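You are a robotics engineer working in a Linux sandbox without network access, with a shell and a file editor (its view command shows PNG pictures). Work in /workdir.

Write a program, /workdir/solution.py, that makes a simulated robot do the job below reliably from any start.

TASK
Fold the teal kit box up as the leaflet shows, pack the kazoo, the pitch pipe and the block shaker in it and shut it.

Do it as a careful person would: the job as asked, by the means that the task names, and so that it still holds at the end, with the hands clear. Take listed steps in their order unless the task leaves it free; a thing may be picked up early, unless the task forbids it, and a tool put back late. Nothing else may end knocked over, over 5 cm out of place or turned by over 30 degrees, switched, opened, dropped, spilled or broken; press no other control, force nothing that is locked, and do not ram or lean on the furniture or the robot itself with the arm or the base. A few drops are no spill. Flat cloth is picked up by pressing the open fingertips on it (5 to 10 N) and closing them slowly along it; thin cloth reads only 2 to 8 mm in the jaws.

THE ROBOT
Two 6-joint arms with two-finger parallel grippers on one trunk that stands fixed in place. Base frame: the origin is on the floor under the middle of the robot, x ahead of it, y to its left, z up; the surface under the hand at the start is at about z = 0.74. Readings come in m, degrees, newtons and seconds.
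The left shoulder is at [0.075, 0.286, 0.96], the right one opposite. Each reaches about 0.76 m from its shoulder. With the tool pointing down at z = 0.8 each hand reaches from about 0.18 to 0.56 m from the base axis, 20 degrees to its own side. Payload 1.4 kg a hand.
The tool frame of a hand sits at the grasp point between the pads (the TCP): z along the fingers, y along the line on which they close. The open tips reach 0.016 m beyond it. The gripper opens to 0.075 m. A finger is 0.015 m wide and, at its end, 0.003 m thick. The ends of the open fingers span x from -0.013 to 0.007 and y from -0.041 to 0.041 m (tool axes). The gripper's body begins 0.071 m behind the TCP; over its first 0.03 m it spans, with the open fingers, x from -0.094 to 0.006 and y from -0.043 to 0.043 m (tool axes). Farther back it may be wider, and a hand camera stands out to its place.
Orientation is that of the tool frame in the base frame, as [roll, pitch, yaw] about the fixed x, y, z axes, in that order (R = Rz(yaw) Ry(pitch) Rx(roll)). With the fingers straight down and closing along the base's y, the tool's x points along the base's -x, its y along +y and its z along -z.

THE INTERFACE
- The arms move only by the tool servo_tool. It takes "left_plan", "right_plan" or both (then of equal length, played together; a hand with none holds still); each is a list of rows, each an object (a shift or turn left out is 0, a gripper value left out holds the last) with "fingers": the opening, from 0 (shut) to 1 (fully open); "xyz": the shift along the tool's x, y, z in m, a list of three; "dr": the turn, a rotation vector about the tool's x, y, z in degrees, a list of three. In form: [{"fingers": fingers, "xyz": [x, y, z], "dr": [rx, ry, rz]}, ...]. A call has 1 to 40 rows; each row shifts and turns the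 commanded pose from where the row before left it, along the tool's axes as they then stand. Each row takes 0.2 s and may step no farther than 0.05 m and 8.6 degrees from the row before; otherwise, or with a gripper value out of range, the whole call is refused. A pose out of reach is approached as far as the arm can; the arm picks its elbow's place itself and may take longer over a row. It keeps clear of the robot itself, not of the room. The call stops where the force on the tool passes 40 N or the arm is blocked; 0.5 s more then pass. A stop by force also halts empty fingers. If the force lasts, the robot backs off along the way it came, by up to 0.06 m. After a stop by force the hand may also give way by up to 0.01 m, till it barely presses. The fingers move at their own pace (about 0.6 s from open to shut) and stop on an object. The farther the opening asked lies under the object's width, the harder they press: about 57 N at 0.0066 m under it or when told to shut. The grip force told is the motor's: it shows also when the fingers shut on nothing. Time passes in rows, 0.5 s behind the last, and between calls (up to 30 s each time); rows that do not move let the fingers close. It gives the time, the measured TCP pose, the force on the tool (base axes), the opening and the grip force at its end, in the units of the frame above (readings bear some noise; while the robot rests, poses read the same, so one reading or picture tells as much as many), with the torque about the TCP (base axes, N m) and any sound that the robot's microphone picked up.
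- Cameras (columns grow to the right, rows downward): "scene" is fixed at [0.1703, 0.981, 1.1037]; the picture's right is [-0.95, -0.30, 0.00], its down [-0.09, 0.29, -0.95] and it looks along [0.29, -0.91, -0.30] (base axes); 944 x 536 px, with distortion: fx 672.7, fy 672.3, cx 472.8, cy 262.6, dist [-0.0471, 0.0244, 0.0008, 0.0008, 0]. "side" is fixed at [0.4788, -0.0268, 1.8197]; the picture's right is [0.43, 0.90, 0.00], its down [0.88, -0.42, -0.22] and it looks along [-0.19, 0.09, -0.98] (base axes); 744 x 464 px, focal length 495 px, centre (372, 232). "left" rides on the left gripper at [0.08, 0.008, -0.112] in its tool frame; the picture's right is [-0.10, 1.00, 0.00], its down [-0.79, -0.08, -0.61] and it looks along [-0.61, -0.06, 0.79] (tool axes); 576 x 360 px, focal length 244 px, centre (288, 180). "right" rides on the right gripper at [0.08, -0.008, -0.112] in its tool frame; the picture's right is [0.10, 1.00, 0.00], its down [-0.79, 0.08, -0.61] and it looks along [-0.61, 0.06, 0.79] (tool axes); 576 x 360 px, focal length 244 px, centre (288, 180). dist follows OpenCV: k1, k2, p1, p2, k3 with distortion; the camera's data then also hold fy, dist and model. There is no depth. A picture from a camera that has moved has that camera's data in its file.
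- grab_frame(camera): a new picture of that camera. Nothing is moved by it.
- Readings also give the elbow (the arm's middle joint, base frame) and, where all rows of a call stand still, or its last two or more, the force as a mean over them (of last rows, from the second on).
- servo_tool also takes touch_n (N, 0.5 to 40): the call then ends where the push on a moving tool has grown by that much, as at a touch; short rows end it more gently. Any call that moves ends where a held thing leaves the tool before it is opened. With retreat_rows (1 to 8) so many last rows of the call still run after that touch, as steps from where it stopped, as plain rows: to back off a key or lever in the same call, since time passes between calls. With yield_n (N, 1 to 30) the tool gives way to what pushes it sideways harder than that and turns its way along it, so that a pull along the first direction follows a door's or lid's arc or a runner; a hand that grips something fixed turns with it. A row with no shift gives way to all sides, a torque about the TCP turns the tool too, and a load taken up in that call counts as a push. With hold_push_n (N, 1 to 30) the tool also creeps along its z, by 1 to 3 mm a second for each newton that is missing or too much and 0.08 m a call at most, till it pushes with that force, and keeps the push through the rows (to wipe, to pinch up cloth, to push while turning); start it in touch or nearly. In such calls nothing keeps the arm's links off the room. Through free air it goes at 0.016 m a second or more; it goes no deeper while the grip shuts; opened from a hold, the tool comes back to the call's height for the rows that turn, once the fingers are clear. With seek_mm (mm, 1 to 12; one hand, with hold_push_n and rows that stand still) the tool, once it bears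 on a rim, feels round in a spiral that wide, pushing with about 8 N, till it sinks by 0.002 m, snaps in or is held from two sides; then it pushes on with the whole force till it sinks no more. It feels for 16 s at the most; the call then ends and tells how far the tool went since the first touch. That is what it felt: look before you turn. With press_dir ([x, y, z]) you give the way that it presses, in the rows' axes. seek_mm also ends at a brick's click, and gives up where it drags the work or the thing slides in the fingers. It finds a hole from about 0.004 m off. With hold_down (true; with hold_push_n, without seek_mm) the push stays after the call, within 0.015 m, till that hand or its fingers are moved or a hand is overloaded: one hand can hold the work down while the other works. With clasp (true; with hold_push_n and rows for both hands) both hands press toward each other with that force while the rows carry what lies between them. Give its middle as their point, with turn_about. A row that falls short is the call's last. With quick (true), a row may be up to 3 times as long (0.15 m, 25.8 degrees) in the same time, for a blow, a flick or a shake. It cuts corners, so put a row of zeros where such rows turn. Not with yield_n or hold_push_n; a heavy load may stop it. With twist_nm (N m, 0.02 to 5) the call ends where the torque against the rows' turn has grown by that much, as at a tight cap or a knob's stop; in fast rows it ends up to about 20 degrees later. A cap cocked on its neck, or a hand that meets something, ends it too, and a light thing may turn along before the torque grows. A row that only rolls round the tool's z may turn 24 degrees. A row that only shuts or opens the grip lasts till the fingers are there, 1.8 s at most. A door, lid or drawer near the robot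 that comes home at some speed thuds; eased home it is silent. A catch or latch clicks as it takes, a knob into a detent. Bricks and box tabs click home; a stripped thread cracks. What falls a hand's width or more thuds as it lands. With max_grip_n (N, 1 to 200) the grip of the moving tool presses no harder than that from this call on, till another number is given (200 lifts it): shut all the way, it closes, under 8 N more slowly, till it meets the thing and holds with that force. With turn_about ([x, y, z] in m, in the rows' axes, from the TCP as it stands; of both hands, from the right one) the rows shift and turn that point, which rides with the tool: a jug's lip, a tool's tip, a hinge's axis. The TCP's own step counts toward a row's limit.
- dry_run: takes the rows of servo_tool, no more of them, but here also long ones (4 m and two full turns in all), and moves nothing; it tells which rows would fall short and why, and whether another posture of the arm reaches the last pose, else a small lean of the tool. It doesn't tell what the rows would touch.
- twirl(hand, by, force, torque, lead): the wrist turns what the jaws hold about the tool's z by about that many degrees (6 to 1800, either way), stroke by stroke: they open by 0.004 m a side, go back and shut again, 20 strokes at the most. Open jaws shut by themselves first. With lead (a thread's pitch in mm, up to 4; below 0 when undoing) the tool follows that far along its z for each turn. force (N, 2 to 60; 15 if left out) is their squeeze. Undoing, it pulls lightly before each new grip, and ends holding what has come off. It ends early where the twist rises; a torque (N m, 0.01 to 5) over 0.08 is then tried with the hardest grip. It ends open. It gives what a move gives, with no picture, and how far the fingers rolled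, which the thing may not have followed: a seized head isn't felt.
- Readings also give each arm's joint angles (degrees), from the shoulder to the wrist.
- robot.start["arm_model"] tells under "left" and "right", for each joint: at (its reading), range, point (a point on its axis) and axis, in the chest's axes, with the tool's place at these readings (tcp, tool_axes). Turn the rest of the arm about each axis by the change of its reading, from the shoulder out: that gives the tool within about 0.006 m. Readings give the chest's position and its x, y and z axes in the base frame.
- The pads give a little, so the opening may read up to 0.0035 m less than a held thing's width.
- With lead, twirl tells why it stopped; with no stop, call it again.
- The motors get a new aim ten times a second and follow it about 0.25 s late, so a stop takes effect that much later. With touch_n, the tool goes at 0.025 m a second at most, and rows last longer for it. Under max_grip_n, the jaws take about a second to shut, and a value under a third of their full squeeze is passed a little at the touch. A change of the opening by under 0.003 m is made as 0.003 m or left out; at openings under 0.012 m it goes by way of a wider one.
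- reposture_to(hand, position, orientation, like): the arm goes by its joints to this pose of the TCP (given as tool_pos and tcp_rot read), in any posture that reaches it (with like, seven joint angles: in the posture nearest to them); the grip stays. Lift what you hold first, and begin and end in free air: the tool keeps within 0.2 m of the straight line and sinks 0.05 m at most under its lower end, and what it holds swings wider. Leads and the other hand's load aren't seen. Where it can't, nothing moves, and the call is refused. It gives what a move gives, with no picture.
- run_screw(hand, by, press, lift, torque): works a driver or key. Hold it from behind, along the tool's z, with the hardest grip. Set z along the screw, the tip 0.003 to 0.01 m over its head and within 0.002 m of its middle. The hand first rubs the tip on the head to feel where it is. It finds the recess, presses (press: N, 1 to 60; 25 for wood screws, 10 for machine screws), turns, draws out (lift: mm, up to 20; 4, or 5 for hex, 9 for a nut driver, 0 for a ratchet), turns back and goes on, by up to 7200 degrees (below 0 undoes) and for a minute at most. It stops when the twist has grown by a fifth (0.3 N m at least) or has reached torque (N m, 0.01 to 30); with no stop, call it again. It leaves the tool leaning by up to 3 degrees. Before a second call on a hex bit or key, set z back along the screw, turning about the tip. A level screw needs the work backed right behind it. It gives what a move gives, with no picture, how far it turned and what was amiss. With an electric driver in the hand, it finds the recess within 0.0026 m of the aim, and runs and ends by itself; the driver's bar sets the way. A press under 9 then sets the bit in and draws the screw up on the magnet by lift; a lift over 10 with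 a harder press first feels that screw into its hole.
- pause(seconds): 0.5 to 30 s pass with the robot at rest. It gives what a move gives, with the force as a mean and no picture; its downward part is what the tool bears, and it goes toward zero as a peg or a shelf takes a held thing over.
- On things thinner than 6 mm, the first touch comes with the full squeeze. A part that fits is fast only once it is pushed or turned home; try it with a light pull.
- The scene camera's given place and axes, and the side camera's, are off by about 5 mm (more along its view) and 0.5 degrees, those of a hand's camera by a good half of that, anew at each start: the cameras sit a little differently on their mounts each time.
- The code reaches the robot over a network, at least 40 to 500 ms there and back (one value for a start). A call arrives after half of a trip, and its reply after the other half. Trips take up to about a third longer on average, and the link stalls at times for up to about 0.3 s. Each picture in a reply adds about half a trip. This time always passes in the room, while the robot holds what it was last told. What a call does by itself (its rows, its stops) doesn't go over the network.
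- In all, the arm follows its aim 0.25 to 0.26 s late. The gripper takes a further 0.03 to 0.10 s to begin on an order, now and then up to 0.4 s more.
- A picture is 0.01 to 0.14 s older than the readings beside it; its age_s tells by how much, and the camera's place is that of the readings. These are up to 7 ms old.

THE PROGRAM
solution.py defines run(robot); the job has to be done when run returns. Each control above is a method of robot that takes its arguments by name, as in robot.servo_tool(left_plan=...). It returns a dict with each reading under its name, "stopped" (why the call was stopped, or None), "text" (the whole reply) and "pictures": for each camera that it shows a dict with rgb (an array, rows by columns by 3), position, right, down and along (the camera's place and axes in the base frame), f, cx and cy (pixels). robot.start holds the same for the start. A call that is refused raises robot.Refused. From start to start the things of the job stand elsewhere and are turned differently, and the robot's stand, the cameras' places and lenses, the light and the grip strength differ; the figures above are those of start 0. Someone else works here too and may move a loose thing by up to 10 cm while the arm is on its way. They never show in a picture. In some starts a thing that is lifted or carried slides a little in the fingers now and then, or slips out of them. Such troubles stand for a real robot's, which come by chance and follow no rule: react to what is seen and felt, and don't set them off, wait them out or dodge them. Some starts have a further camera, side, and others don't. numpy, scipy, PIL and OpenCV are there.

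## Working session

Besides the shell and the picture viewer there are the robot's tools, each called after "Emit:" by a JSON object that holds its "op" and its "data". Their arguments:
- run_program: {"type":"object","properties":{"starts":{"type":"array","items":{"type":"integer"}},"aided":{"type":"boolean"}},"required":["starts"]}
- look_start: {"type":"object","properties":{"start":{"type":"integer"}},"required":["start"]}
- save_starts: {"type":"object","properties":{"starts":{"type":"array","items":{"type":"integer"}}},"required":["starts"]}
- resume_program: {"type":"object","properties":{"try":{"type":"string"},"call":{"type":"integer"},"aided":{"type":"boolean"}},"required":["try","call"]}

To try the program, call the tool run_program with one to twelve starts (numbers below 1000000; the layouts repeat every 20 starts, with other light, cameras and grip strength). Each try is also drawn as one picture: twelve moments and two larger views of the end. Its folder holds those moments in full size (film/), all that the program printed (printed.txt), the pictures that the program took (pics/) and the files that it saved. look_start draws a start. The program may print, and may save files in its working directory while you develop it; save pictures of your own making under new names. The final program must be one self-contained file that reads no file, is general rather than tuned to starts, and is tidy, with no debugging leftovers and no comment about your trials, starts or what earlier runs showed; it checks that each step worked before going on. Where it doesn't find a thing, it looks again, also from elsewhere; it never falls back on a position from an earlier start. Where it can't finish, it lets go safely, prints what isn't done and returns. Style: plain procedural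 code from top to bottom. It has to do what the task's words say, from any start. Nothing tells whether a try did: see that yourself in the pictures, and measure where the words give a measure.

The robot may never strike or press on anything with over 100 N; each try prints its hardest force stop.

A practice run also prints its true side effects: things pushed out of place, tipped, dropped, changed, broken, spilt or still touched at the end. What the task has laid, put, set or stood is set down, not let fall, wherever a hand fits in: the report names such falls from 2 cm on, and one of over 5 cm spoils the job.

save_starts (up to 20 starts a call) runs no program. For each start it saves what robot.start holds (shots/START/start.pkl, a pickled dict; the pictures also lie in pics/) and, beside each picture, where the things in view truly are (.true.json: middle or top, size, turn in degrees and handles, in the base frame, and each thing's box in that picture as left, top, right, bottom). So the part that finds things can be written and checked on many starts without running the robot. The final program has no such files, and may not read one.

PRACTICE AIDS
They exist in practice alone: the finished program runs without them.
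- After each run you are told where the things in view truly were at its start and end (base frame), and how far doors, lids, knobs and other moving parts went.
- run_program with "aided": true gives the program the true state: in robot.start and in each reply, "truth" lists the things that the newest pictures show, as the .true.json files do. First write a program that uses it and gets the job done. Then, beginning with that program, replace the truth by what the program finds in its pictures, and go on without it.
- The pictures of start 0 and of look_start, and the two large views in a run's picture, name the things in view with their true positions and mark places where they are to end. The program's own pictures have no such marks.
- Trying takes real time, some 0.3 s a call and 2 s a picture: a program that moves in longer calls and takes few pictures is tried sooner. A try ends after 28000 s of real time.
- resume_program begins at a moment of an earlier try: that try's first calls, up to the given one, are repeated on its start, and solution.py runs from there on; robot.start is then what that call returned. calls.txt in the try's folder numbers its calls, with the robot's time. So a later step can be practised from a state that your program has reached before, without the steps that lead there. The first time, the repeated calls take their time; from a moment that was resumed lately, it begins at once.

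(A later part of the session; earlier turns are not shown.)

```bash
cd /workdir && cat src/a_core.py
```

```text
import re
from itertools import product

import cv2
import numpy as np
from scipy.ndimage import map_coordinates
from scipy.spatial.transform import Rotation

HANDS = ('left', 'right')
MM = 0.001
TABLE_Z = 0.74
JOINTS = [0, 1, 3, 4, 5, 6]                               # the six real joints among the seven readings
FRICTION_LAG = np.array([0.25, 0.8, 0.35, 0.25, 0.4, 0.35])  # degrees by which a moving joint trails its aim
STIFFNESS = np.array([70, 68, 70, 16, 10, 10.0])          # N m per radian by which a joint is held off its aim
SAG = np.array([0, 0.05, 0.1, 0.25, 0.03, 0])             # degrees of unread give per N m of weight
TIP = np.array([0, 0, 0.018])                             # fingertip in the tool frame
HAND_CORNERS = [np.array(corner) * MM for corner in product((-94, 100), (-50, 50), (-90, -200))]  # from the fingertips
UP = np.array([0, 0, 1.0])
NO_PUSH = np.zeros(3)
WORK_X, FRONT_Y, LID_Y = 365, 100, 30                     # mm: where the box is slid to fold its front, and then its lid

# What the program knows. est holds, per hand, six joint offsets (degrees) and the camera's
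# shift (mm) and turn (degrees) on its mount, and then the box's x, y (mm) and yaw (degrees).
S = {}
CAL = {'left': slice(0, 12), 'right': slice(12, 24)}
BOX = slice(24, 27)


class Failed(Exception):
    """A step could not be done."""


class Slipped(Failed):
    """A move ended because the fingers lost touch with what was between them."""


# ---------------------------------------------------------------- geometry

def turn(v):
    """Rotation matrix of a rotation vector given in degrees."""
    return cv2.Rodrigues(np.radians(np.asarray(v, float)))[0]


def turn_of(R):
    """Rotation vector, in degrees, of a rotation matrix."""
    return Rotation.from_matrix(R).as_rotvec(degrees=True)


def unit(v):
    v = np.asarray(v, float)
    return v / np.linalg.norm(v)


def aim(yaw, lean=(0, 0)):
    """Tool orientation: fingers down, camera looking towards yaw, then turned about x and y by lean."""
    return turn([lean[0], lean[1], 0]) @ turn([0, 0, yaw]) @ np.diag([-1.0, 1, -1])


def box_frame(est=None):
    """Origin (middle of the box's floor, on the table) and axes of the box; its +y points to the lid."""
    x, y, yaw = (S['est'] if est is None else est)[BOX]
    return np.array([x * MM, y * MM, TABLE_Z]), turn([0, 0, yaw])


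def at(xyz, R, fingers=None, push=(0, 0, 0)):
    """A waypoint from the fingertips' place (mm), orientation, opening (mm) and push (N) in the box's frame."""
    origin, axes = box_frame()
    return origin + axes @ np.asarray(xyz, float) * MM, axes @ R, fingers, axes @ push


# ---------------------------------------------------------------- arms

def load_arm(start, hand):
    model = start['arm_model'][hand]
    chest, axes = np.array(start['chest position']), np.array(start['chest axes']).T
    return {'at': np.array(model['at'])[JOINTS], 'range': np.array(model['range'])[JOINTS],
            'point': np.array(model['point'])[JOINTS] @ axes.T + chest,
            'axis': np.array([axes @ unit(model['axis'][j]) for j in JOINTS]),
            'tcp': axes @ model['tcp'] + chest,
            'R': Rotation.from_matrix(axes @ np.array(model['tool_axes']).T).as_matrix()}


def forward(hand, q):
    """TCP position and orientation, and the joints' points and axes, at the joint angles q."""
    arm = S['arm'][hand]
    R, t, points, axes = np.eye(3), np.zeros(3), [], []
    for point, axis, angle in zip(arm['point'], arm['axis'], q - arm['at']):
        points.append(R @ point + t)
        axes.append(R @ axis)
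        Q = turn(axis * angle)
        t, R = R @ (point - Q @ point) + t, R @ Q
    return R @ arm['tcp'] + t, R @ arm['R'], np.array(points), np.array(axes)


def inverse(hand, p, R, q, limits=None):
    """Joint angles near q for a TCP pose, and by how much (m) they miss it."""
    limits = S['arm'][hand]['range'] + [-2, 2] if limits is None else limits
    q = np.array(q, float)
    for _ in range(40):
        here, axes_here, points, axes = forward(hand, q)
        miss = np.r_[p - here, 0.1 * np.radians(turn_of(R @ axes_here.T))]
        if np.linalg.norm(miss) < 2e-5:
            break
        J = np.r_[np.cross(axes, here - points).T, 0.1 * axes.T]
        step = np.degrees(np.linalg.solve(J.T @ J + 1e-5 * np.eye(6), J.T @ miss))
        q = np.clip(q + step * min(1, 15 / (abs(step).max() + 1e-9)), limits[:, 0], limits[:, 1])
    return q, np.linalg.norm(miss)


def offsets(hand, q, est=None):
    """True joint angles less the read ones: a fixed part and the give under the arm's weight."""
    p, R, points, axes = forward(hand, q)
    weights = [((points[1] + points[2]) / 2, 13, 2), ((points[2] + points[3]) / 2, 10, 3),
               (points[4], 5, 4), (p + R @ [-0.044, 0, -0.12], 10, 6)]
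    torque = np.zeros(6)
    for where, newtons, joints in weights:
        arms = where - points[:joints]
        torque[:joints] += newtons * (arms[:, 0] * axes[:joints, 1] - arms[:, 1] * axes[:joints, 0])
    return (S['est'] if est is None else est)[CAL[hand]][:6] + SAG * torque


def read_pose(hand):
    reply = S['reply']
    return (np.array(reply[hand + '_tool_pos']),
            Rotation.from_euler('xyz', reply[hand + '_tcp_rot'], degrees=True).as_matrix())


def read_joints(hand):
    return inverse(hand, *read_pose(hand), np.array(S['reply'][hand + '_joint angles'])[JOINTS])[0]


def tip_pose(hand):
    """Where the fingertips truly are, in the base frame."""
    q = read_joints(hand)
    p, R = forward(hand, q + offsets(hand, q))[:2]
    return p + R @ TIP, R


def tip_in_box(hand):
    origin, axes = box_frame()
    return (tip_pose(hand)[0] - origin) @ axes / MM


def gap_of(hand):
    return S['reply'][hand + '_finger_gap'] / MM


def joints_for(hand, p, R, q):
    """The joint readings at which the fingertips truly have this pose."""
    shift = offsets(hand, q)
    true, miss = inverse(hand, p - R @ TIP, R, q + shift, S['arm'][hand]['range'] + shift[:, None] + [1.5, -1.5])
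    return true - offsets(hand, true), miss


def take_up(hand):
    """Start counting the hand's commands from where it stands."""
    q = read_joints(hand)
    S['hand'][hand] = {'command': read_pose(hand), 'goal': tip_pose(hand), 'push': NO_PUSH, 'q': q,
                       'lead': np.zeros(6), 'travels': 0}


def resync(hand, gain):
    """In free air, take this share of the joints' error for an error in where the command lies; tell it as joint angles."""
    state = S['hand'][hand]
    aimed = state['q'] + FRICTION_LAG * state['lead'] + gain * (read_joints(hand) - state['q'])
    state['command'] = forward(hand, aimed)[:2]
    return aimed


def begin(robot):
    S.update(robot=robot, reply=robot.start, hand={}, est=np.zeros(27), angles={}, landing={}, clicks=0, items={},
             mounted=[], arm={hand: load_arm(robot.start, hand) for hand in HANDS}, **{'taken from': None})
    spread = [1.0, 1.5, 1.8, 2.2, 2.2, 3.5, 3, 3, 3, 0.3, 0.3, 0.3]
    S['cov'] = np.diag(np.square(spread + spread + [30, 30, 8.0]))
    for hand in HANDS:
        take_up(hand)


def row_to(hand, q, fingers):
    """The row that takes the hand's command to the joint angles q."""
    state = S['hand'][hand]
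    p0, R0 = state['command']
    p, R = forward(hand, q)[:2]
    row = {'xyz': (R0.T @ (p - p0)).tolist(), 'dr': turn_of(R0.T @ R).tolist()}
    if fingers is not None:
        row['fingers'] = float(np.clip(fingers / 75, 0, 1))
    state['command'] = p, R
    return row


def step_to(hand, q, fingers, push):
    """The row to the joint angles q, with each joint aimed ahead by what friction and the push hold it back."""
    state = S['hand'][hand]
    p, R, points, axes = forward(hand, q + offsets(hand, q))
    give = np.degrees(np.cross(axes, p + R @ TIP - points) @ push / STIFFNESS)
    state['lead'] = np.clip(state['lead'] + (q - state['q']) / 0.2, -1, 1)
    state.update(q=q, goal=(p + R @ TIP, R), push=push)
    return row_to(hand, q + FRICTION_LAG * state['lead'] + give, fingers)


def solve(hand, poses):
    """Joint angles and openings along these fingertip poses."""
    q, path = S['hand'][hand]['q'], []
    for p, R, fingers, push in poses:
        q, miss = joints_for(hand, p, R, q)
        if miss > 0.004:
            raise Failed(f'the {hand} hand cannot reach {p.round(3).tolist()}')
        path.append((q, fingers, push))
    return path


def play(paths, grip=None):
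    """Send joint paths of equal length, 40 rows to a call."""
    for first in range(0, len(next(iter(paths.values()))), 40):
        send({hand: [step_to(hand, *row) for row in path[first:first + 40]] for hand, path in paths.items()}, grip)


def travel(hand, *waypoints):
    """Go through free air by the joints."""
    q0, path = S['hand'][hand]['q'], []
    for q, fingers, push in solve(hand, waypoints):
        n = int(np.ceil(max(np.linalg.norm((q - q0) * [1.2, 1.2, 1, 0, 0, 0]) / 3.5, abs(q - q0).sum() / 8, abs(q - q0).max() / 5.5, 0.1)))
        path += [(q0 + (q - q0) * i / n, fingers, push) for i in range(1, n + 1)]
        q0 = q
    play({hand: path})
    S['hand'][hand]['travels'] += 1
    resync(hand, max(0.2, 1 / S['hand'][hand]['travels']))


def move(step=30, angle=6, rest=0, grip=None, **paths):
    """Move one hand or both together through waypoints (position, orientation, opening in mm or None)."""
    legs = max(len(path) for path in paths.values())
    last = {hand: (*S['hand'][hand]['goal'], S['hand'][hand]['push']) for hand in paths}
    poses = {hand: [] for hand in paths}
    for k in range(legs):
        ends = {hand: path[min(k, len(path) - 1)] for hand, path in paths.items()}
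        turns = {hand: turn_of(last[hand][1].T @ ends[hand][1]) for hand in paths}
        n = int(np.ceil(max(max(np.linalg.norm(ends[hand][0] - last[hand][0]) / MM / step,
                                np.linalg.norm(turns[hand]) / angle,
                                np.linalg.norm(ends[hand][3] - last[hand][2]) / 3, 0.1) for hand in paths)))
        for hand, (p, R, fingers, push) in ends.items():
            p0, R0, push0 = last[hand]
            poses[hand] += [(p0 + (p - p0) * s, R0 @ turn(turns[hand] * s), fingers, push0 + (push - push0) * s)
                            for s in np.arange(1, n + 1) / n]
            last[hand] = p, R, push
    play({hand: solve(hand, poses[hand] + poses[hand][-1:] * rest) for hand in paths}, grip)


def insist(**how):
    """Move, and go on where the fingers only lost touch for a moment with the springy card between them."""
    for _ in range(4):
        try:
            return move(**how)
        except Slipped:
            pass


def listen(reply):
    """Keep a call's readings, and count the clicks that it heard."""
    S['reply'] = reply
    S['clicks'] += sum(line.count('click') for line in reply['text'].splitlines() if 'heard' in line)
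    return reply


def send(rows, grip=None):
    """Make one call. A stop also takes the push off a hand that holds the box, so that is put on again."""
    limit = {} if grip is None else {'max_grip_n': grip}
    try:
        reply = listen(S['robot'].servo_tool(**{hand + '_plan': plan for hand, plan in rows.items()}, **limit))
        stop, trouble = reply['stopped'], 'out of reach' in reply['text'] and 'out of reach'
    except S['robot'].Refused as why:
        stop, trouble = None, why
    if stop or trouble:
        pushes = {hand: S['hand'][hand]['push'] for hand in HANDS if stop and hand not in rows and holds(hand)}
        for hand in HANDS if stop else rows:
            take_up(hand)
        for hand, push in pushes.items():
            move(**{hand: [(*S['hand'][hand]['goal'], None, push)]})
        raise (Slipped if stop and 'left the tool' in stop else Failed)(f'a move was cut short ({stop or trouble})')


def wait(seconds):
    listen(S['robot'].pause(seconds=seconds))


def settle(hand):
    """In free air, trim the command till the fingertips stand as near their goal as the sticking joints allow."""
    state = S['hand'][hand]
    for _ in range(3):
        if np.linalg.norm(tip_pose(hand)[0] - state['goal'][0]) < 2.5 * MM:
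            break
        error, aimed = state['q'] - read_joints(hand), resync(hand, 0.6)
        state['lead'] = np.where(abs(error) > 0.35, np.sign(error), state['lead'])
        change = state['q'] + FRICTION_LAG * state['lead'] - aimed
        send({hand: [row_to(hand, aimed + share * change, None) for share in (0.3, 0.6, 0.85, 1)]})


def close_on(hand, newtons):
    """Shut the fingers with this force, and tell the opening (mm) at which they stop."""
    for _ in range(3):
        before = gap_of(hand)
        try:
            send({hand: [{'fingers': 0}]}, newtons)
        except Slipped:
            continue
        if abs(gap_of(hand) - before) < 0.5:
            break
    return gap_of(hand)


def outward(hand, p):
    """The level direction from the arm's base to a place."""
    return unit([*(p - S['arm'][hand]['point'][0])[:2], 0])


def clears_trunk(hand, p, R):
    """Whether the hand keeps clear of the robot's own body in this pose; near it, the robot is asked."""
    if min((p + R @ corner)[0] for corner in HAND_CORNERS) > 0.24:
        return True
    state = S['hand'][hand]
    command, q = state['command'], joints_for(hand, p - [0.01, 0, 0.004], R, state['q'])[0]
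    rows = [row_to(hand, state['q'] + (q - state['q']) * i / 9, 75) for i in range(1, 10)]
    state['command'] = command
    return not re.search(r'short: row [\d, ]*9', S['robot'].dry_run(**{hand + '_plan': rows})['text'])


def reaches(hand, p, R):
    """Whether the arm takes this pose with room to spare, neither stretched nor cramped."""
    wrist = p - 0.2 * R[:, 2] - S['arm'][hand]['point'][0]
    return (np.linalg.norm(wrist[:2]) > 0.22
            and joints_for(hand, p + 0.012 * outward(hand, p), R, S['hand'][hand]['q'])[1] < 0.0005
            and clears_trunk(hand, p, R))


def leant(hand, places, R):
    """The orientation R, leant to or from the arm's base as little as lets it reach all these places."""
    across = np.cross(outward(hand, np.mean(places, 0)), UP)
    for lean in sorted(range(-44, 70, 4), key=abs):
        if all(reaches(hand, p, turn(across * lean) @ R) for p in places):
            return turn(across * lean) @ R
    raise Failed(f'the {hand} hand cannot reach {places[0].round(3).tolist()}')


def tipped(hand, waypoints):
    """The least turn, about the line on which the fingers close, that brings these waypoints within reach."""
    for degrees in (0, -5, 5, -10, 10, -15, 15, -20, 20, -25, -30):
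        if all(reaches(hand, p, R @ turn([0, degrees, 0])) for p, R, *_ in waypoints):
            return turn([0, degrees, 0])
    raise Failed(f'the {hand} hand cannot reach {waypoints[0][0].round(3).tolist()}')


def lift(hand, height=75, fingers=None):
    """Take the push off and go straight up till the fingertips are at least this high."""
    p, R = S['hand'][hand]['goal']
    above = np.r_[p[:2], max(p[2], TABLE_Z + height * MM)]
    opening = [] if fingers is None else [(p, R, fingers, NO_PUSH)] * 2
    move(step=15, grip=200, **{hand: [(p, R, fingers, NO_PUSH), *opening, (above, leant(hand, [above], R), fingers, NO_PUSH)]})


def park(hand):
    """Take a hand up and out to its own side."""
    side = 1 if hand == 'left' else -1
    p = S['hand'][hand]['goal'][0]
    if p[2] < TABLE_Z + 0.07:
        lift(hand, 90)
    travel(hand, (np.array([0.3, side * 0.42, 0.99]), aim(side * 15), 0, NO_PUSH))


def holds(hand):
    return S['hand'][hand]['push'][2] < -5


def hold_down(hand, xyz, R, newtons=13):
    """Press the shut fingertips on a spot of the box, and leave them there."""
    places = [at(np.add(xyz, (0, 0, z)), R)[0] for z in (75, 10, 0)]
    R = leant(hand, places, at(xyz, R)[1])
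    travel(hand, (places[0], R, 0, NO_PUSH))
    move(step=15, **{hand: [(places[1], R, 0, NO_PUSH)]})
    settle(hand)
    move(step=3, **{hand: [(places[2], R, 0, -push * UP) for push in (0, 1.5, 3, 3, 4.5, newtons)]})
```

```bash
cd /workdir && cat src/d_fold.py
```

```text
# ---------------------------------------------------------------- folding

ROLL = 34            # degrees by which the hand rolls about its inner fingertip in a pinch
# Flaps that are raised from the table: the hand, its yaw, the crease that it works at, the middle of the free edge,
# how far inside the crease it pins the card (mm), the angle to bend to, and the angle at which the flap must stay.
FLAPS = {'far side': ('left', -90, 'far side', (126.6, 0), 30, 133, 72),
         'near side': ('left', -90, 'near side', (-126.6, 0), 30, 133, 72),
         'inner wall': ('left', 0, 'wall top', (-15, -180.8), 30, 75, 19),
         'far wing': ('left', -90, 'far wing', (113.5, 226), 34, 158, 86),
         'near wing': ('left', -90, 'near wing', (-113.5, 226), 34, 158, 86),
         'lid flap': ('left', 0, 'lid flap', (0, 331.2), 30, 115, 52)}
# Ears: the hand that sweeps them round, and its yaw.
EARS = {'near front ear': ('right', -45), 'far front ear': ('right', -60),
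        'near back ear': ('left', 50), 'far back ear': ('left', 65)}


def slide_once(goal, spots):
    """Press a fingertip of each hand on its spot of the card, and slide the box towards goal (x, y, yaw)."""
    first = S['est'][BOX].copy()

    def tip(hand, share, height=0):
        origin, axes = box_frame(np.r_[np.zeros(24), first + share * (goal - first)])
        return origin + axes @ [*spots[hand], 1 + height] * MM

    leans = {hand: leant(hand, [tip(hand, share, height) for share in (0, 1) for height in (0, 75)], R)
             for hand, R in (('left', aim(0, (-12, 0))), ('right', aim(20, (25, 0))))}
    for hand in HANDS:
        travel(hand, (tip(hand, 0, 75), leans[hand], 0, NO_PUSH))
    move(step=20, **{hand: [(tip(hand, 0, 12), leans[hand], 0, NO_PUSH)] for hand in HANDS})
    move(step=3, **{hand: [(tip(hand, 0), leans[hand], 0, -push * UP) for push in (0, 1.5, 3, 3, 6)] for hand in HANDS})
    landed = {hand: (tip_pose(hand)[0] - tip(hand, 0)) * [1, 1, 0] for hand in HANDS}
    ways = {hand: unit(tip(hand, 1) - tip(hand, 0)) for hand in HANDS}
    move(step=5, rest=2, **{hand: [(tip(hand, share) + landed[hand], leans[hand], 0, 3 * ways[hand] - 6 * UP)
                                   for share in np.linspace(0, 1, 5)] for hand in HANDS})
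    for _ in range(3):
        lags = {hand: (tip(hand, 1) + landed[hand] + 0.004 * ways[hand] - tip_pose(hand)[0]) * [1, 1, 0] for hand in HANDS}
        if max(lags[hand] @ ways[hand] for hand in HANDS) < 0.0025:
            break
        move(step=2, rest=1, **{hand: [(S['hand'][hand]['goal'][0] + np.clip(lags[hand], -0.008, 0.008), leans[hand], 0,
                                        S['hand'][hand]['push'])] for hand in HANDS})
    ends = {hand: np.r_[tip_pose(hand)[0][:2], tip(hand, 1)[2]] for hand in HANDS}
    move(step=12, **{hand: [(ends[hand] + height * MM * UP, leans[hand], 0, -push * UP)
                            for height, push in ((0, 6), (0, 0), (75, 0))] for hand in HANDS})
    S['est'][BOX] = first + 0.95 * (goal - first)
    box_may_have_moved(5 + 0.1 * np.linalg.norm((goal - first)[:2]), 3)


def slide_box(goal, left, right):
    """Slide the box till it stands near goal (x, y, yaw), with the hands on the card's middle line at these y."""
    for slack in (1, 1, 1.3, 1.6, 2, 2):
        look_over_box()
        if (abs(goal - S['est'][BOX]) < slack * np.array([7, 18, 3.5])).all():
            return
        x = np.clip(330 - min(goal[0], S['est'][BOX][0]), -20, 45)
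        slide_once(np.array(goal, float), {'left': (max(x, 10), left), 'right': (x, right)})
        park('right')
    raise Failed('the box does not slide to where it can be folded')


def pinch(name):
    """One stroke that pins a panel with one fingertip and bends its flap up with the other.

    The outer pad takes the flap's edge and the hand rolls about the inner fingertip. Each stroke leaves the flap
    steeper; once its edge slides up the pad, closing the fingers lays it over. The card sets while it is held.
    """
    hand, yaw, crease, middle, inside, top, _ = FLAPS[name]
    axis = np.array([*PANELS[crease][2], 0.0])
    inward = np.cross(axis, UP)
    depth = (np.array([*PANELS[crease][1], 0]) - [*middle, 0]) @ inward
    hinge = np.array([*middle, 2.0]) + depth * inward
    edge = on_panel(name, (*middle, 0))
    outside, high = max(0, (hinge - edge) @ inward), edge[2]
    inside = min(inside if high > 6 else 26, 67 - outside)
    wide = min(75, inside + outside + 9 + high / 5)
    cos = np.cos(np.radians(ROLL))
    R = aim(yaw) @ tipped(hand, [at(hinge + (inside - wide / 2) * inward + z * UP, aim(yaw)) for z in (0, 70)])

    def pose(roll, gap, order, push=20, z=0, side=0):
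        Q = turn(axis * roll)
        pin = hinge + (inside + S['landing'].get(name, 0)) * inward + (z + 7 * abs(R[2, 0])) * UP
        return at(pin - Q @ inward * gap / 2, Q @ R, order, side * inward - push * UP)

    def go(*poses, **how):
        move(**how, **{hand: poses})

    def pinned():
        closing = box_frame()[1].T @ tip_pose(hand)[1][:, 1]
        return (tip_in_box(hand) - hinge) @ inward + abs(closing @ inward) * gap_of(hand) / 2

    def gap_at(degrees):
        if degrees < 90 + ROLL:
            return (pinned() - 2.5) * cos + depth * np.cos(np.radians(degrees - ROLL))
        slope = np.radians(176 - degrees)
        return ((pinned() - 2.5) * np.sin(slope) - CARD / 2 * np.cos(slope)) / np.sin(slope + np.radians(ROLL))

    go(pose(-2, wide, wide, 0, high + 20), pose(-2, wide, wide, 0, 7), step=15, grip=200)
    for again in (True, False):
        settle(hand)
        go(*(pose(-2, wide, wide, push, -1) for push in (0, 1.5, 3, 4.5)), pose(-2, wide, wide, 15), step=3)
        miss = inside - pinned()
        if not again or abs(miss) < 3.5:
            break
        lifted = [pose(-2, wide, wide, 0), pose(-2, wide, wide, 0, 7)]
        S['landing'][name] = np.clip(S['landing'].get(name, 0) + 0.7 * miss, -7, 7)
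        go(*lifted, pose(-2, wide, wide, 0, 7), step=3)
    steep = inside * cos + depth * np.cos(np.radians(min(top - ROLL, 60)))
    go(pose(-2, max(steep, inside + outside), steep, 16), step=2.5, grip=15 if high < 6 else 8, rest=4)
    rolls = np.r_[np.arange(-1.2, 4, 0.8), np.arange(4, ROLL + 0.1, 1.5)] if high < 12 else np.arange(1, ROLL + 0.1, 3)
    gaps = inside * np.cos(np.radians(rolls)) + np.sqrt(np.maximum(0, depth ** 2 - (high + inside * np.sin(np.radians(rolls))) ** 2))
    poses = [pose(roll, max(steep, gap), steep, side=2) for roll, gap in zip(rolls, gaps)]
    firm = 11 if high < 6 else 0
    if firm:
        go(*poses[:firm])
    go(*poses[firm:], grip=8, rest=3)
    if gap_of(hand) < steep + 2 and high > 10 and top > 100:
        upright = gap_at(min(top, 115))
        go(pose(ROLL, upright, upright, side=2), step=1, rest=4)
        if gap_of(hand) < upright + 3 and top > 115 and pinned() > inside - 7:
            go(pose(ROLL, gap_at(top), None, side=2), step=2)
            send({hand: [{'fingers': gap_at(top) / 75}] + [{}] * 6}, 13)
        wait(6)
    wait(7)
    go(*(pose(ROLL, gap, gap, 12) for gap in np.linspace(gap_of(hand), wide, 6)[1:]),
       pose(ROLL, wide, wide, 0), pose(ROLL, wide, wide, 0, 15), pose(0, wide, wide, 0, 70), step=8, grip=200)
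    box_may_have_moved(*((4, 1) if holds('right') else (12, 3)))


def raise_flap(name):
    """Pinch a flap till it stays upright by itself."""
    hand, yaw, crease, (x, y), _, _, enough = FLAPS[name]
    view = (0.6 * x, y) if yaw else (x, y - 55 * np.sign(y))
    for _ in range(10):
        look(hand, at((*view, 80), aim(yaw)), crease)
        if angle(crease) >= enough:
            return
        pinch(name)
    raise Failed(f'the {name} does not stay up')


def stands(name):
    return angle(FLAPS[name][2]) >= FLAPS[name][-1]


def sweep_ear(name, past):
    """Sweep an ear round with the shut fingers, well past its place, and keep it there till it sets."""
    hand, yaw = EARS[name]
    across, along = np.sign(np.mean(PANELS[name][3], 0))
    radius = np.ptp(np.array(PANELS[name][3])[:, 1]) - 19

    def spot(degrees, clear=0, above=0):
        point = (across * (81.5 + 18), PANELS[name][1][1] + along * radius, -8 - clear)
        return at(on_panel(name, point, {**S['angles'], name: degrees}) + above * UP, aim(yaw))[0]

    start = min(angle(name), 75)
    R = leant(hand, [spot(start, 22, 50), spot(90), spot(140)], at((0, 0, 0), aim(yaw))[1])
    travel(hand, (spot(start, 22, 50), R, 0, NO_PUSH))
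    move(step=10, **{hand: [(spot(start, 22), R, 0, NO_PUSH)]})
    move(step=6, **{hand: [(spot(degrees), R, 0, NO_PUSH) for degrees in np.linspace(start, past, 15)]})
    wait(12)
    move(step=10, **{hand: [(p, R, 0, NO_PUSH) for p in [*map(spot, (140, 125, 110, 95, 80)), spot(72, 5)]]})
    lift(hand)


def look_at_ears(names):
    """Measure a pair of ears from the middle line of the box."""
    if EARS[names[0]][0] == 'left':
        look('left', at((0, 100, 110), aim(-80, (-10, 0))), *names)
    else:
        look('right', at((0, -100, 110), aim(85, (15, 0))), *names)


def fold_ears(names, enough):
    """Sweep these ears till each stays in by itself; the other hand has to hold the box."""
    for past in (156, 162, 168):
        for name in names:
            if angle(name) < enough:
                sweep_ear(name, past)
                S['angles'][name] = 80
        look_at_ears(names)
        if min(angle(name) for name in names) >= enough:
            break
    if min(angle(name) for name in names) < enough - 12:
        raise Failed('an ear does not stay in')


def leant_away(hand):
    """An orientation for looking at the box that keeps clear of the other hand."""
    return aim(0, (-10 if hand == 'left' else 15, 0))


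def pull_front_wall():
    """Take the inner wall by its faces, pull the front wall upright by it, and keep it so till the crease sets."""
    def pose(wall, bent, gap=0, depth=22, push=(0, 0), shift=(0, 0)):
        folded = {'front wall': wall, 'wall top': 0.6 * bent, 'inner wall': 0.4 * bent}
        return at(on_panel('inner wall', (-10, -180.8 + depth, 0), folded) + (0, *shift), aim(0, (90 - wall - bent, 0)),
                  gap, (0, *push))

    wall, bent = angle('front wall') + 7, max(35 - angle('front wall'), angle('wall top', 'inner wall')) - 7
    travel('right', pose(wall, bent, 50, shift=(-40, 60)))
    move(step=12, grip=200, right=[pose(wall, bent, 50, shift=(-40, 6))])
    settle('right')
    move(step=6, right=[pose(wall, bent, 50, shift=(-20, 0)), pose(wall, bent, 50)])
    if not 0.7 < close_on('right', 30) < 8:
        raise Failed('the fingers missed the inner wall')
    move(step=5, right=[pose(wall + (90 - wall) * s, bent * (1 - s), push=(5 * s, 3 - 2 * s)) for s in np.linspace(0.125, 1, 8)])
    wait(8)
    move(step=8, right=[pose(70, 10), pose(52, 18), pose(52, 18, 34), pose(52, 18, 34), pose(52, 18, 34, -20)])


def hold_side():
    """Take the far side by its faces with the left hand, which sets it upright, and press the box down by it."""
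    def pose(gap, z=12):
        return at((77.5 + max(gap, 8) / 2, 38, z), R, gap)

    R = aim(-90, (-34, 0))
    R = R @ tipped('left', [pose(36, z) for z in (12, 80)])
    travel('left', pose(36, 80))
    move(step=15, grip=200, left=[pose(36, 48)])
    settle('left')
    move(step=8, left=[pose(gap) for gap in (36, 30, 24, 18, 13, 8)])
    if not 0.7 < close_on('left', 35) < 6:
        raise Failed("the fingers missed the box's side")
    move(left=[at((81.5, 38, 12), R, None, (0, 0, -10))])


def roll_inner_wall():
    """Push the inner wall over the ears with one fingertip, and squeeze it against the front wall.

    The two walls form a wedge between the fingertips, and the hand leans by half its angle so that they don't slip off.
    They start close to the creases and are drawn down the walls, since only so the narrow wall top takes its bend.
    """
    def by_inner(y, z, lean, gap=34, push=(0, 0)):
        R = aim(0, (lean, 0))
        return at(np.array([-10, y, z]) - R[:, 1] * gap / 2, R, gap, (0, *push))

    def by_outer(z, lean, gap, push):
        R = aim(0, (lean, 0))
        return at(np.array([-10, -88, z]) + R[:, 1] * gap / 2, R, gap, (0, 0, -push))

    move(step=12, grip=200, right=[by_inner(-165, 95, 38), by_inner(-145, 50, 38)])
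    for w in [by_inner(-125, 59, 38), by_inner(-108, 68, 35, push=(2, 0)), by_inner(-88, 72, 32, push=(4, 0)), by_inner(-75, 69, 32, push=(5, -3)),
              by_inner(-66, 60, 34, push=(4, -6)), by_inner(-62, 48, 36, push=(2, -8))]:
        move(step=4, angle=3, right=[w])
    for wedge in ((27, 30, 27, 10), (24, 20, 22, 10), (16, 10, 18, 6), (12, 0, 12, 2)):
        insist(step=2, angle=2, grip=25, rest=1, right=[by_outer(*wedge)])
        wait(3)
    close_on('right', 30)


def raise_sides():
    """Slide the blank to where both hands work well, and bend its sides up."""
    for name, x in (('far side', min(WORK_X, S['room'] - 152)), ('near side', min(WORK_X, S['room'] - 128))):
        if not stands(name):
            slide_box((x, FRONT_Y, 0), 115, -115)
            hold_down('right', (0, -140, 2), aim(0, (30, 0)))
            raise_flap(name)
            park('right')


def fold_front_ears():
    look_over_box()
    hold_down('left', (0, 120, 2), aim(-10, (-15, 0)))
    fold_ears(['near front ear', 'far front ear'], 74)
    park('left')


def fold_back_ears():
    look('right', at((0, -110, 110), leant_away('right')))
    hold_down('right', (0, -120, 2), aim(0, (20, 0)))
    fold_ears(['near back ear', 'far back ear'], 66)
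    park('right')


def raise_front_wall():
    """Bend the inner wall up as a handle, and pull the front wall up by it."""
    if angle('front wall') < 35:
        raise_flap('inner wall')
        hold_side()
        look('right', at((-15, -160, 100), leant_away('right')), 'wall top', 'inner wall')
        pull_front_wall()
        S['angles'].update({'front wall': 45, 'wall top': 25, 'inner wall': 20})


def lock_front_wall():
    """Roll the inner wall over the ears, and press till both tabs click into their slots."""
    if not holds('left'):
        hold_side()
    roll_inner_wall()
    lift('left', 80, 30)
    park('left')
    for x in (-5, -45, 45):
        hold_down('right', (x, -81, 46), aim(80), 15)
        wait(0.5)
        lift('right', 90)
        if S['clicks'] >= 2:
            S['angles'].update({'front wall': 89.5, 'wall top': 81.5, 'inner wall': 97.5, 'near side': 89, 'far side': 89,
                                'near front ear': 90, 'far front ear': 90})
            park('right')
            return
    raise Failed("the inner wall's tabs do not click into their slots")


def raise_wings_and_flap():
    """Slide the box to where its lid is in good reach, and bend the lid's wings and flap up."""
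    for name, margin in (('far wing', 140), ('near wing', 100), ('lid flap', 100)):
        if not stands(name):
            slide_box((min(WORK_X + 10, S['room'] - margin), LID_Y, 0), 180, -20)
            hold_down('right', (0, -20, 3), aim(0, (30, 0)))
            raise_flap(name)
            park('right')


def hold_front_wall():
    hold_down('right', (0, -81, 47), aim(0, (40, 0)))


def square_back_ears():
    """With the sides locked upright, bend the back ears in till they let the back wall come up."""
    names = ['near back ear', 'far back ear']
    look_at_ears(names)
    if min(angle(name) for name in names) < 86:
        hold_front_wall()
        fold_ears(names, 86)


def raise_back_wall():
    """Take the lid by its flap and swing it upright, drawn straight with the back wall so that only their crease bends."""
    def pose(wall, gap=0, depth=9, pull=0, flap=None):
        flap = bent - wall / 2 if flap is None else flap
        way = np.array([0, np.cos(np.radians(wall)), np.sin(np.radians(wall))])
        return at(on_panel('lid flap', (0, 295.2 + depth, 0), {'back wall': wall, 'lid flap': flap}) + pull * way,
                  turn([wall + flap - 90, 0, 0]) @ aim(0, (0, -min(35, 15 + wall / 3))), gap, pull * way)

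    for _ in range(3):
        look('left', at((0, 250, 150), aim(0)), 'back wall', 'lid flap')
        start, bent = max(0, angle('back wall')), max(angle('lid flap'), 60)
        if start > 28:
            lift('right', 90)
            return
        lift('right', 75)
        hold_down('right', (0, -20, 3), aim(0, (30, 0)), 14)
        travel('left', pose(start, 50, 60))
        move(step=10, left=[pose(start, 50)])
        settle('left')
        if close_on('left', 25) < 0.7:
            raise Failed("the fingers missed the lid's flap")
        move(step=6, angle=3, left=[pose(wall, pull=min(1.5, wall / 10)) for wall in np.linspace(start + 5, 90, 10)])
        wait(12)
        move(step=8, left=[pose(wall, pull=1) for wall in (80, 70, 60, 50)] + [pose(45, flap=50)]
             + [pose(45, 45, flap=50)] * 3 + [pose(45, 45, 60, flap=50)])
        S['angles']['back wall'] = 40
    raise Failed('the back wall does not stay up')
```

```bash
cd /workdir && cat src/b_vis.py
```

```text
# ---------------------------------------------------------------- the box's shape

def both_halves(half):
    return half + [(-x, y) for x, y in half[::-1]]


def mirrored(outline):
    return [(-x, y) for x, y in outline[::-1]]


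CARD = 3.0
SIDE = [(81.5, -83.2), (126.6, -83.2), (126.6, 83.2), (81.5, 83.2)]
FRONT_EAR = [(84.5, -83.2), (84.5, -140.8), (114.5, -140.8), (125.6, -121), (125.6, -83.2)]
BACK_EAR = [(84.5, 83.2), (125.6, 83.2), (125.6, 114), (114.5, 134), (84.5, 134)]
WING = [(77, 136.5), (86, 139.5), (96, 147.5), (105, 160), (113.5, 178), (113.5, 274), (77, 288)]
# Each panel of the flat blank, in mm: the panel that it hangs on, a point and the axis of its crease, its outline.
PANELS = {
    'floor': (None, (0, 0), (0, 0), both_halves([(81.5, -86.5), (81.5, 86.5)])),
    'near side': ('floor', (-81.5, 0), (0, 1), mirrored(SIDE)),
    'far side': ('floor', (81.5, 0), (0, -1), SIDE),
    'near front ear': ('near side', (0, -83.2), (-1, 0), mirrored(FRONT_EAR)),
    'far front ear': ('far side', (0, -83.2), (-1, 0), FRONT_EAR),
    'near back ear': ('near side', (0, 83.2), (1, 0), mirrored(BACK_EAR)),
    'far back ear': ('far side', (0, 83.2), (1, 0), BACK_EAR),
    'front wall': ('floor', (0, -86.5), (-1, 0), both_halves([(83, -131.7), (83, -86.5)])),
    'wall top': ('front wall', (0, -131.7), (-1, 0), both_halves([(79, -138.4), (79, -131.7)])),
    'inner wall': ('wall top', (0, -138.4), (-1, 0), both_halves(
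        [(27.5, -180.8), (29.5, -183.4), (60.5, -183.4), (62.5, -180.8), (76.5, -180.8), (79, -138.4)])),
    'back wall': ('floor', (0, 86.5), (1, 0), both_halves([(81.5, 86.5), (81.5, 131.6)])),
    'lid': ('back wall', (0, 131.6), (1, 0), both_halves([(77, 131.6), (77, 295.2)])),
    'near wing': ('lid', (-77, 0), (0, 1), mirrored(WING)),
    'far wing': ('lid', (77, 0), (0, -1), WING),
    'lid flap': ('lid', (0, 295.2), (1, 0), both_halves([(72.5, 295.2), (60, 331.2)])),
}


def panel_frames(angles):
    """For each panel the rotation and shift that take it from the flat blank to its folded place."""
    frames = {}
    for name, (parent, point, axis, _) in PANELS.items():
        R0, t0 = frames.get(parent, (np.eye(3), np.array([0, 0, CARD / 2])))
        R, p = turn(np.array([*axis, 0]) * angles.get(name, 0)), np.array([*point, 0])
        frames[name] = R0 @ R, R0 @ (p - R @ p) + t0
    return frames


def on_panel(name, xyz, angles=None):
    """Where a point of the flat blank (z from the card's middle) stands in the box's frame."""
    R, t = panel_frames(S['angles'] if angles is None else angles)[name]
    return np.asarray(xyz, float) @ R.T + t


def angle(*names):
    return sum(S['angles'].get(name, 0) for name in names)


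def hangs_on(panel, crease):
    return panel is not None and (panel == crease or hangs_on(PANELS[panel][0], crease))


def rim_samples(spacing=4.0):
    """Points along every panel's outline, with the outline's direction and the panel's number."""
    points, ways, owners = [], [], []
    for number, panel in enumerate(PANELS.values()):
        outline = np.array(panel[3], float)
        for a, b in zip(outline, np.roll(outline, -1, 0)):
            n = int(np.linalg.norm(b - a) / spacing)
            for i in range(n):
                points.append([*(a + (b - a) * (i + 0.5) / n), 0])
                ways.append([*unit(b - a), 0])
                owners.append(number)
    return np.array(points), np.array(ways), np.array(owners)


def blank_raster():
    """The number of the panel at each quarter millimetre of the flat blank, and -1 beside it."""
    raster = np.full((2200, 1120), -1, np.int8)
    for number, panel in enumerate(PANELS.values()):
        cv2.fillPoly(raster, [np.round((panel[3] - RASTER_CORNER) * 64 - 8).astype(np.int32)], number, shift=4)
    return raster


RASTER_CORNER = np.array([-140, -200])
RASTER = blank_raster()
RIM, RIM_WAY, RIM_OWNER = rim_samples()


def cast(p, rays, frames, names=PANELS, behind=None):
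    """How far rays from p go till they meet these panels, and whether they meet a teal face or a cut edge."""
    def panel_at(xy):
        column, row = np.clip((xy - RASTER_CORNER) * 4, 0, np.array(RASTER.shape[::-1]) - 1).astype(int).T
        return RASTER[row, column]

    depth, teal = behind or (np.full(len(rays), 1e6), np.zeros(len(rays), bool))
    for number, name in enumerate(PANELS):
        if name in names:
            A, t = frames[name]
            start, ways = (p - t) @ A, rays @ A
            near, far = [(np.sign(start[2]) * face * CARD / 2 - start[2]) / (ways[:, 2] + 1e-12) for face in (1, -1)]
            first, last = [panel_at(start[:2] + s[:, None] * ways[:, :2]) for s in (near, far)]
            distance = np.where(first == number, near, far)
            hit = ((first == number) | (last == number)) & (distance > 0) & (distance < depth)
            depth, teal = np.where(hit, distance, depth), np.where(hit, first >= 0, teal)
    return depth, teal


# ---------------------------------------------------------------- pictures

def camera_axes(picture):
    return Rotation.from_matrix(np.array([picture['right'], picture['down'], picture['along']]).T).as_matrix()


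def project(picture, p, R, points):
    """Pixels of points for a camera at p with the axes R."""
    q = (points - p) @ R
    xy = q[..., :2] / np.maximum(q[..., 2:], 1e-6)
    if 'dist' in picture:
        k1, k2 = picture['dist'][:2]
        r2 = np.minimum((xy ** 2).sum(-1, keepdims=True), 1.5)
        xy = xy * (1 + k1 * r2 + k2 * r2 ** 2)
    return xy * [picture['f'], picture.get('fy', picture['f'])] + [picture['cx'] - 0.5, picture['cy'] - 0.5]


def sample(image, pixels):
    return map_coordinates(image, [pixels[..., 1], pixels[..., 0]], order=1, mode='nearest')


def rays_through(picture, R, pixels):
    """Directions, of depth 1, through pixels of a hand's camera."""
    xy = (pixels - [picture['cx'] - 0.5, picture['cy'] - 0.5]) / picture['f']
    return np.c_[xy, np.ones(len(xy))] @ R.T


def beside_gripper(picture, gap):
    """1 for the pixels of a hand's camera that its own gripper does not cover."""
    half = gap / 2
    finger = np.array([(7, half, 16), (7, half + 3, 16), (-13, half, 16), (7, half + 23, -47),
                       (7, half + 25, -70), (-60, half, -60)])
    body = np.array([(x, y, z) for x in (-60, 7) for y in (-46, 46) for z in (-64, -90)])
    covered = np.zeros(picture['rgb'].shape[:2], np.uint8)
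    for part in (finger, finger * [1, -1, 1], body):
        corners = project(picture, *camera_on_hand(picture, S['est']), part * MM)
        cv2.fillConvexPoly(covered, cv2.convexHull(corners.astype(np.int32)), 1)
    return 1 - cv2.dilate(covered, np.ones((13, 13), np.uint8)).astype(np.float32)


def prepared(picture, hand=None):
    """A picture with its colour layers; a hand's also with the joint readings and the camera's nominal mount."""
    picture = dict(picture, hand=hand, usable=np.ones(picture['rgb'].shape[:2], np.float32))
    if hand:
        p, R = read_pose(hand)
        picture.update(q=read_joints(hand), gap=gap_of(hand),
                       mount=(R.T @ (picture['position'] - p), R.T @ camera_axes(picture)))
        picture['usable'] = beside_gripper(picture, picture['gap'])
    r, g, b = cv2.GaussianBlur(picture['rgb'].astype(np.float32), (0, 0), 0.7).transpose(2, 0, 1)
    share = 2 * (np.minimum(g, b) - r) / (g + b + 30)
    picture.update(level=(g + b) / 2 - r, share=share, green=g,
                   teal=np.clip((share - 0.17) / 0.12, -1, 1) * np.clip(np.maximum(r, g) / 20, 0, 1) * picture['usable'])
    return picture


def grab(hand):
    return prepared(S['robot'].grab_frame(camera=hand)['pictures'][hand], hand)


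def camera_on_hand(picture, est):
    cal = est[CAL[picture['hand']]]
    return picture['mount'][0] + cal[6:9] * MM, turn(cal[9:12]) @ picture['mount'][1]


def camera_pose(picture, est=None):
    """True place (m) and axes of a camera in the base frame."""
    if not picture['hand']:
        return np.array(picture['position']), camera_axes(picture)
    est = S['est'] if est is None else est
    hand, q = picture['hand'], picture['q']
    p, R = forward(hand, q + offsets(hand, q, est))[:2]
    shift, axes = camera_on_hand(picture, est)
    return p + R @ shift, R @ axes


def camera_in_box(picture, est=None):
    p, R = camera_pose(picture, est)
    origin, axes = box_frame(est)
    return (p - origin) @ axes / MM, axes.T @ R


def slopes(function):
    """Jacobian of a function of the estimate."""
    value = function(S['est'])
    return np.array([(function(S['est'] + 0.01 * e) - value) / 0.01 for e in np.eye(len(S['est']))]).T


def find_tip(rgb, near, half=20, zoom=4):
    """Pixel of a fingertip's apex: the top of the grey finger against the coloured card."""
    u, v = np.round(near).astype(int) - half
    patch = cv2.resize(rgb[v:v + 2 * half, u:u + 2 * half].astype(np.float32), None, fx=zoom, fy=zoom,
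                       interpolation=cv2.INTER_CUBIC)
    colour = patch[..., 1:].mean(2) - patch[..., 0]
    card = np.median(colour[:6 * zoom])
    count, labels, stats, _ = cv2.connectedComponentsWithStats((colour < card / 2).astype(np.uint8))
    if card < 25 or count < 2:
        return None
    finger = 1 + np.argmax(stats[1:, 4] * (stats[1:, 1] + stats[1:, 3] == len(patch)))
    top = stats[finger, 1]
    columns = np.nonzero(labels[top:top + 2 * zoom] == finger)[1]
    if top < 3 or np.ptp(columns) > 8 * zoom:
        return None
    return np.array([u + (columns.mean() + 0.5) / zoom, v + top / zoom]) - 0.5


def learn_mount(picture):
    """Correct the camera's place on the hand by where the open fingertips show."""
    half = (picture['gap'] / 2 + 1.5) * MM
    apexes = np.array([[0.0065, -half, 0.015], [0.0065, half, 0.015]])

    def expected(est):
        return project(picture, *camera_on_hand(picture, est), apexes).ravel()

    seen = [find_tip(picture['rgb'], pixel) for pixel in expected(S['est']).reshape(2, 2)]
    if any(pixel is None for pixel in seen):
        return False
    J, surprise = slopes(expected), np.ravel(seen) - expected(S['est'])
    spread = J @ S['cov'] @ J.T + 0.4 ** 2 * np.eye(4)
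    if surprise @ np.linalg.solve(spread, surprise) > 25:
        return False
    gain = S['cov'] @ J.T @ np.linalg.inv(spread)
    S['est'] = S['est'] + gain @ surprise
    S['cov'] = S['cov'] - gain @ J @ S['cov']
    return True


def edge_matches(picture, p, R, angles, reach, ignore):
    """Points where the model's teal ends, their normals in the picture, and how far along these it truly ends.

    Also tells the points' panels, and how many points were looked for.
    """
    frames = panel_frames(angles)
    A, t = (np.array(part)[RIM_OWNER] for part in zip(*frames.values()))
    facing = np.sign(((p - t) * A[:, :, 2]).sum(1, keepdims=True))
    middle, way = np.einsum('nij,nj->ni', A, RIM) + t, np.einsum('nij,nj->ni', A, RIM_WAY) * facing
    points = np.r_[middle + facing * A[:, :, 2] * CARD / 2, middle - facing * A[:, :, 2] * CARD / 2]
    owners, pixels = np.tile(RIM_OWNER, 2), project(picture, p, R, points)
    along = project(picture, p, R, points + 0.1 * np.r_[way, -way]) - pixels
    normals = np.c_[-along[:, 1], along[:, 0]] / (np.linalg.norm(along, axis=1, keepdims=True) + 1e-12)
    distance = (points - p) @ R[:, 2]
    keep = (pixels > 3).all(1) & (pixels < np.array(picture['teal'].shape[::-1]) - 4).all(1) & (distance > 20)
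    keep &= (sample(picture['usable'], pixels) > 0.9) & ~ignore[owners]
    points, owners, pixels, normals, distance = (part[keep] for part in (points, owners, pixels, normals, distance))
    (depth_in, teal_in), (depth_out, teal_out), (_, teal_far) = (
        cast(p, rays_through(picture, R, pixels + k * normals), frames) for k in (-1.2, 1.2, 7 if reach > 8 else 1.8))
    keep = teal_in & ~teal_out & ~teal_far & (np.minimum(abs(depth_in - distance), abs(depth_out - distance)) < 8)
    points, owners, pixels, normals = (part[keep] for part in (points, owners, pixels, normals))

    steps = np.arange(-reach - 3, reach + 3.01, 0.5)
    lines = pixels[:, None] + steps[None, :, None] * normals[:, None]
    level, share, green, usable = (sample(picture[layer], lines) for layer in ('level', 'share', 'green', 'usable'))
    drop = level[:, 4:-8] - level[:, 8:-4]
    beyond = share[:, 12:] if reach > 8 else np.minimum(share[:, 9:-3], share[:, 12:])
    score = drop / (green[:, :-12] + 40) * ((share[:, :-12] > 0.25) & (beyond < 0.17) & (usable[:, 12:] > 0.5))
    score *= np.exp(-0.5 * (steps[6:-6] / reach) ** 2)
    rows, best = np.arange(len(score)), np.clip(score.argmax(1), 1, score.shape[1] - 2)
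    a, b, c = drop[rows, best - 1], drop[rows, best], drop[rows, best + 1]
    shifts = steps[6:-6][best] + 0.5 * np.clip(0.5 * (a - c) / np.minimum(a - 2 * b + c, -1e-3), -1, 1)
    found = score[rows, best] > 0.08
    return points[found], normals[found], shifts[found], owners[found], len(points)


def best_angles(picture, p, R, creases):
    """The angles of these creases at which the model's teal covers the picture's best."""
    rows, columns = 2 * np.array(np.nonzero(picture['teal'][::2, ::2]))
    rays, evidence = rays_through(picture, R, np.c_[columns, rows]), picture['teal'][rows, columns]
    moving = [name for name in PANELS if any(hangs_on(name, crease) for crease in creases)]
    depth, teal = cast(p, rays, panel_frames(S['angles']), set(PANELS) - set(moving))

    def cover(degrees, every):
        frames = panel_frames({**S['angles'], **dict(zip(creases, degrees))})
        return evidence[::every] @ cast(p, rays[::every], frames, moving, (depth[::every], teal[::every]))[1]

    step = 3 * len(creases)
    best = max(product(range(0, 115, step), repeat=len(creases)), key=lambda degrees: cover(degrees, len(creases) ** 2))
    return dict(zip(creases, max(product(*(a + np.arange(-2, 3) * step / 3 for a in best)), key=lambda degrees: cover(degrees, 1))))


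def fit_box(picture, creases=()):
    """Fit the box's edges in a hand's picture; correct the estimate and these creases' angles, and tell if it fits."""
    p0, R0 = camera_in_box(picture)

    def view(est):
        p, R = camera_in_box(picture, est)
        return np.r_[p, turn_of(R @ R0.T)]

    H = slopes(view)
    view_cov = H @ S['cov'] @ H.T + np.diag(np.square([1.2, 1.2, 0.8, 0.2, 0.2, 0.2]))
    prior = np.eye(6 + len(creases)) / 6.0 ** 2
    prior[:6, :6] = np.linalg.inv(view_cov)
    moved_by = np.array([[hangs_on(name, crease) for name in PANELS] for crease in creases], bool).reshape(-1, len(PANELS))
    x, start, unknown = np.zeros(len(prior)), dict(S['angles']), moved_by.any(0)
    for reach in (40, 30, 20, 12, 8, 5, 6, 4, 3, 3):
        p, R = p0 + x[:3], turn(x[3:6]) @ R0
        if reach == 6 and creases:
            start.update(best_angles(picture, p, R, creases))
            unknown[:] = False
        angles = {**start, **{crease: start.get(crease, 0) + d for crease, d in zip(creases, x[6:])}}
        points, normals, shifts, owners, sought = edge_matches(picture, p, R, angles, reach, unknown)
        if len(points) < 12:
            return False
        motions = [-np.tile(e, (len(points), 1)) for e in np.eye(3)]
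        motions += [-np.radians(np.cross(e, points - p)) for e in np.eye(3)]
        for crease, moves in zip(creases, moved_by):
            A, t = panel_frames(angles)[crease]
            hinge, axis = (A[:, :2] @ part for part in PANELS[crease][1:3])
            motions.append(np.radians(np.cross(axis, points - hinge - t)) * moves[owners, None])
        pixels = project(picture, p, R, points)
        J = np.array([((project(picture, p, R, points + 0.01 * m) - pixels) * normals).sum(1) / 0.01 for m in motions]).T
        scale, change = max(0.7, reach / 4), np.zeros(len(x))
        for k in range(5):
            weights = (1 / (1 + ((shifts - J @ change) / scale) ** 2) ** 2 if k else np.full(len(J), 0.25)) / (2 * scale) ** 2
            information = J.T @ (J * weights[:, None]) + prior
            change = np.linalg.solve(information, J.T @ (weights * shifts) - prior @ x)
        x += change
    good = abs(shifts - J @ change) < 1.3
    S['fit'] = (p0 + x[:3], turn(x[3:6]) @ R0, {**start, **{crease: start[crease] + d for crease, d in zip(creases, x[6:])}}, good.sum(), len(J), sought, x, [int((good & moves[owners]).sum()) for moves in moved_by])  # DEV
    if good.sum() < max(40, 0.4 * sought) or any((good & moves[owners]).sum() < 5 for moves in moved_by):
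        return False
    gain = S['cov'] @ H.T @ prior[:6, :6]
    S['est'] = S['est'] + gain @ x[:6]
    S['cov'] = S['cov'] - gain @ (view_cov - np.linalg.inv(information)[:6, :6]) @ gain.T
    S['angles'].update({crease: start[crease] + d for crease, d in zip(creases, x[6:])})
    return True


def box_may_have_moved(mm, degrees):
    S['cov'][BOX, BOX] += np.diag(np.square([mm, mm, degrees]))
```

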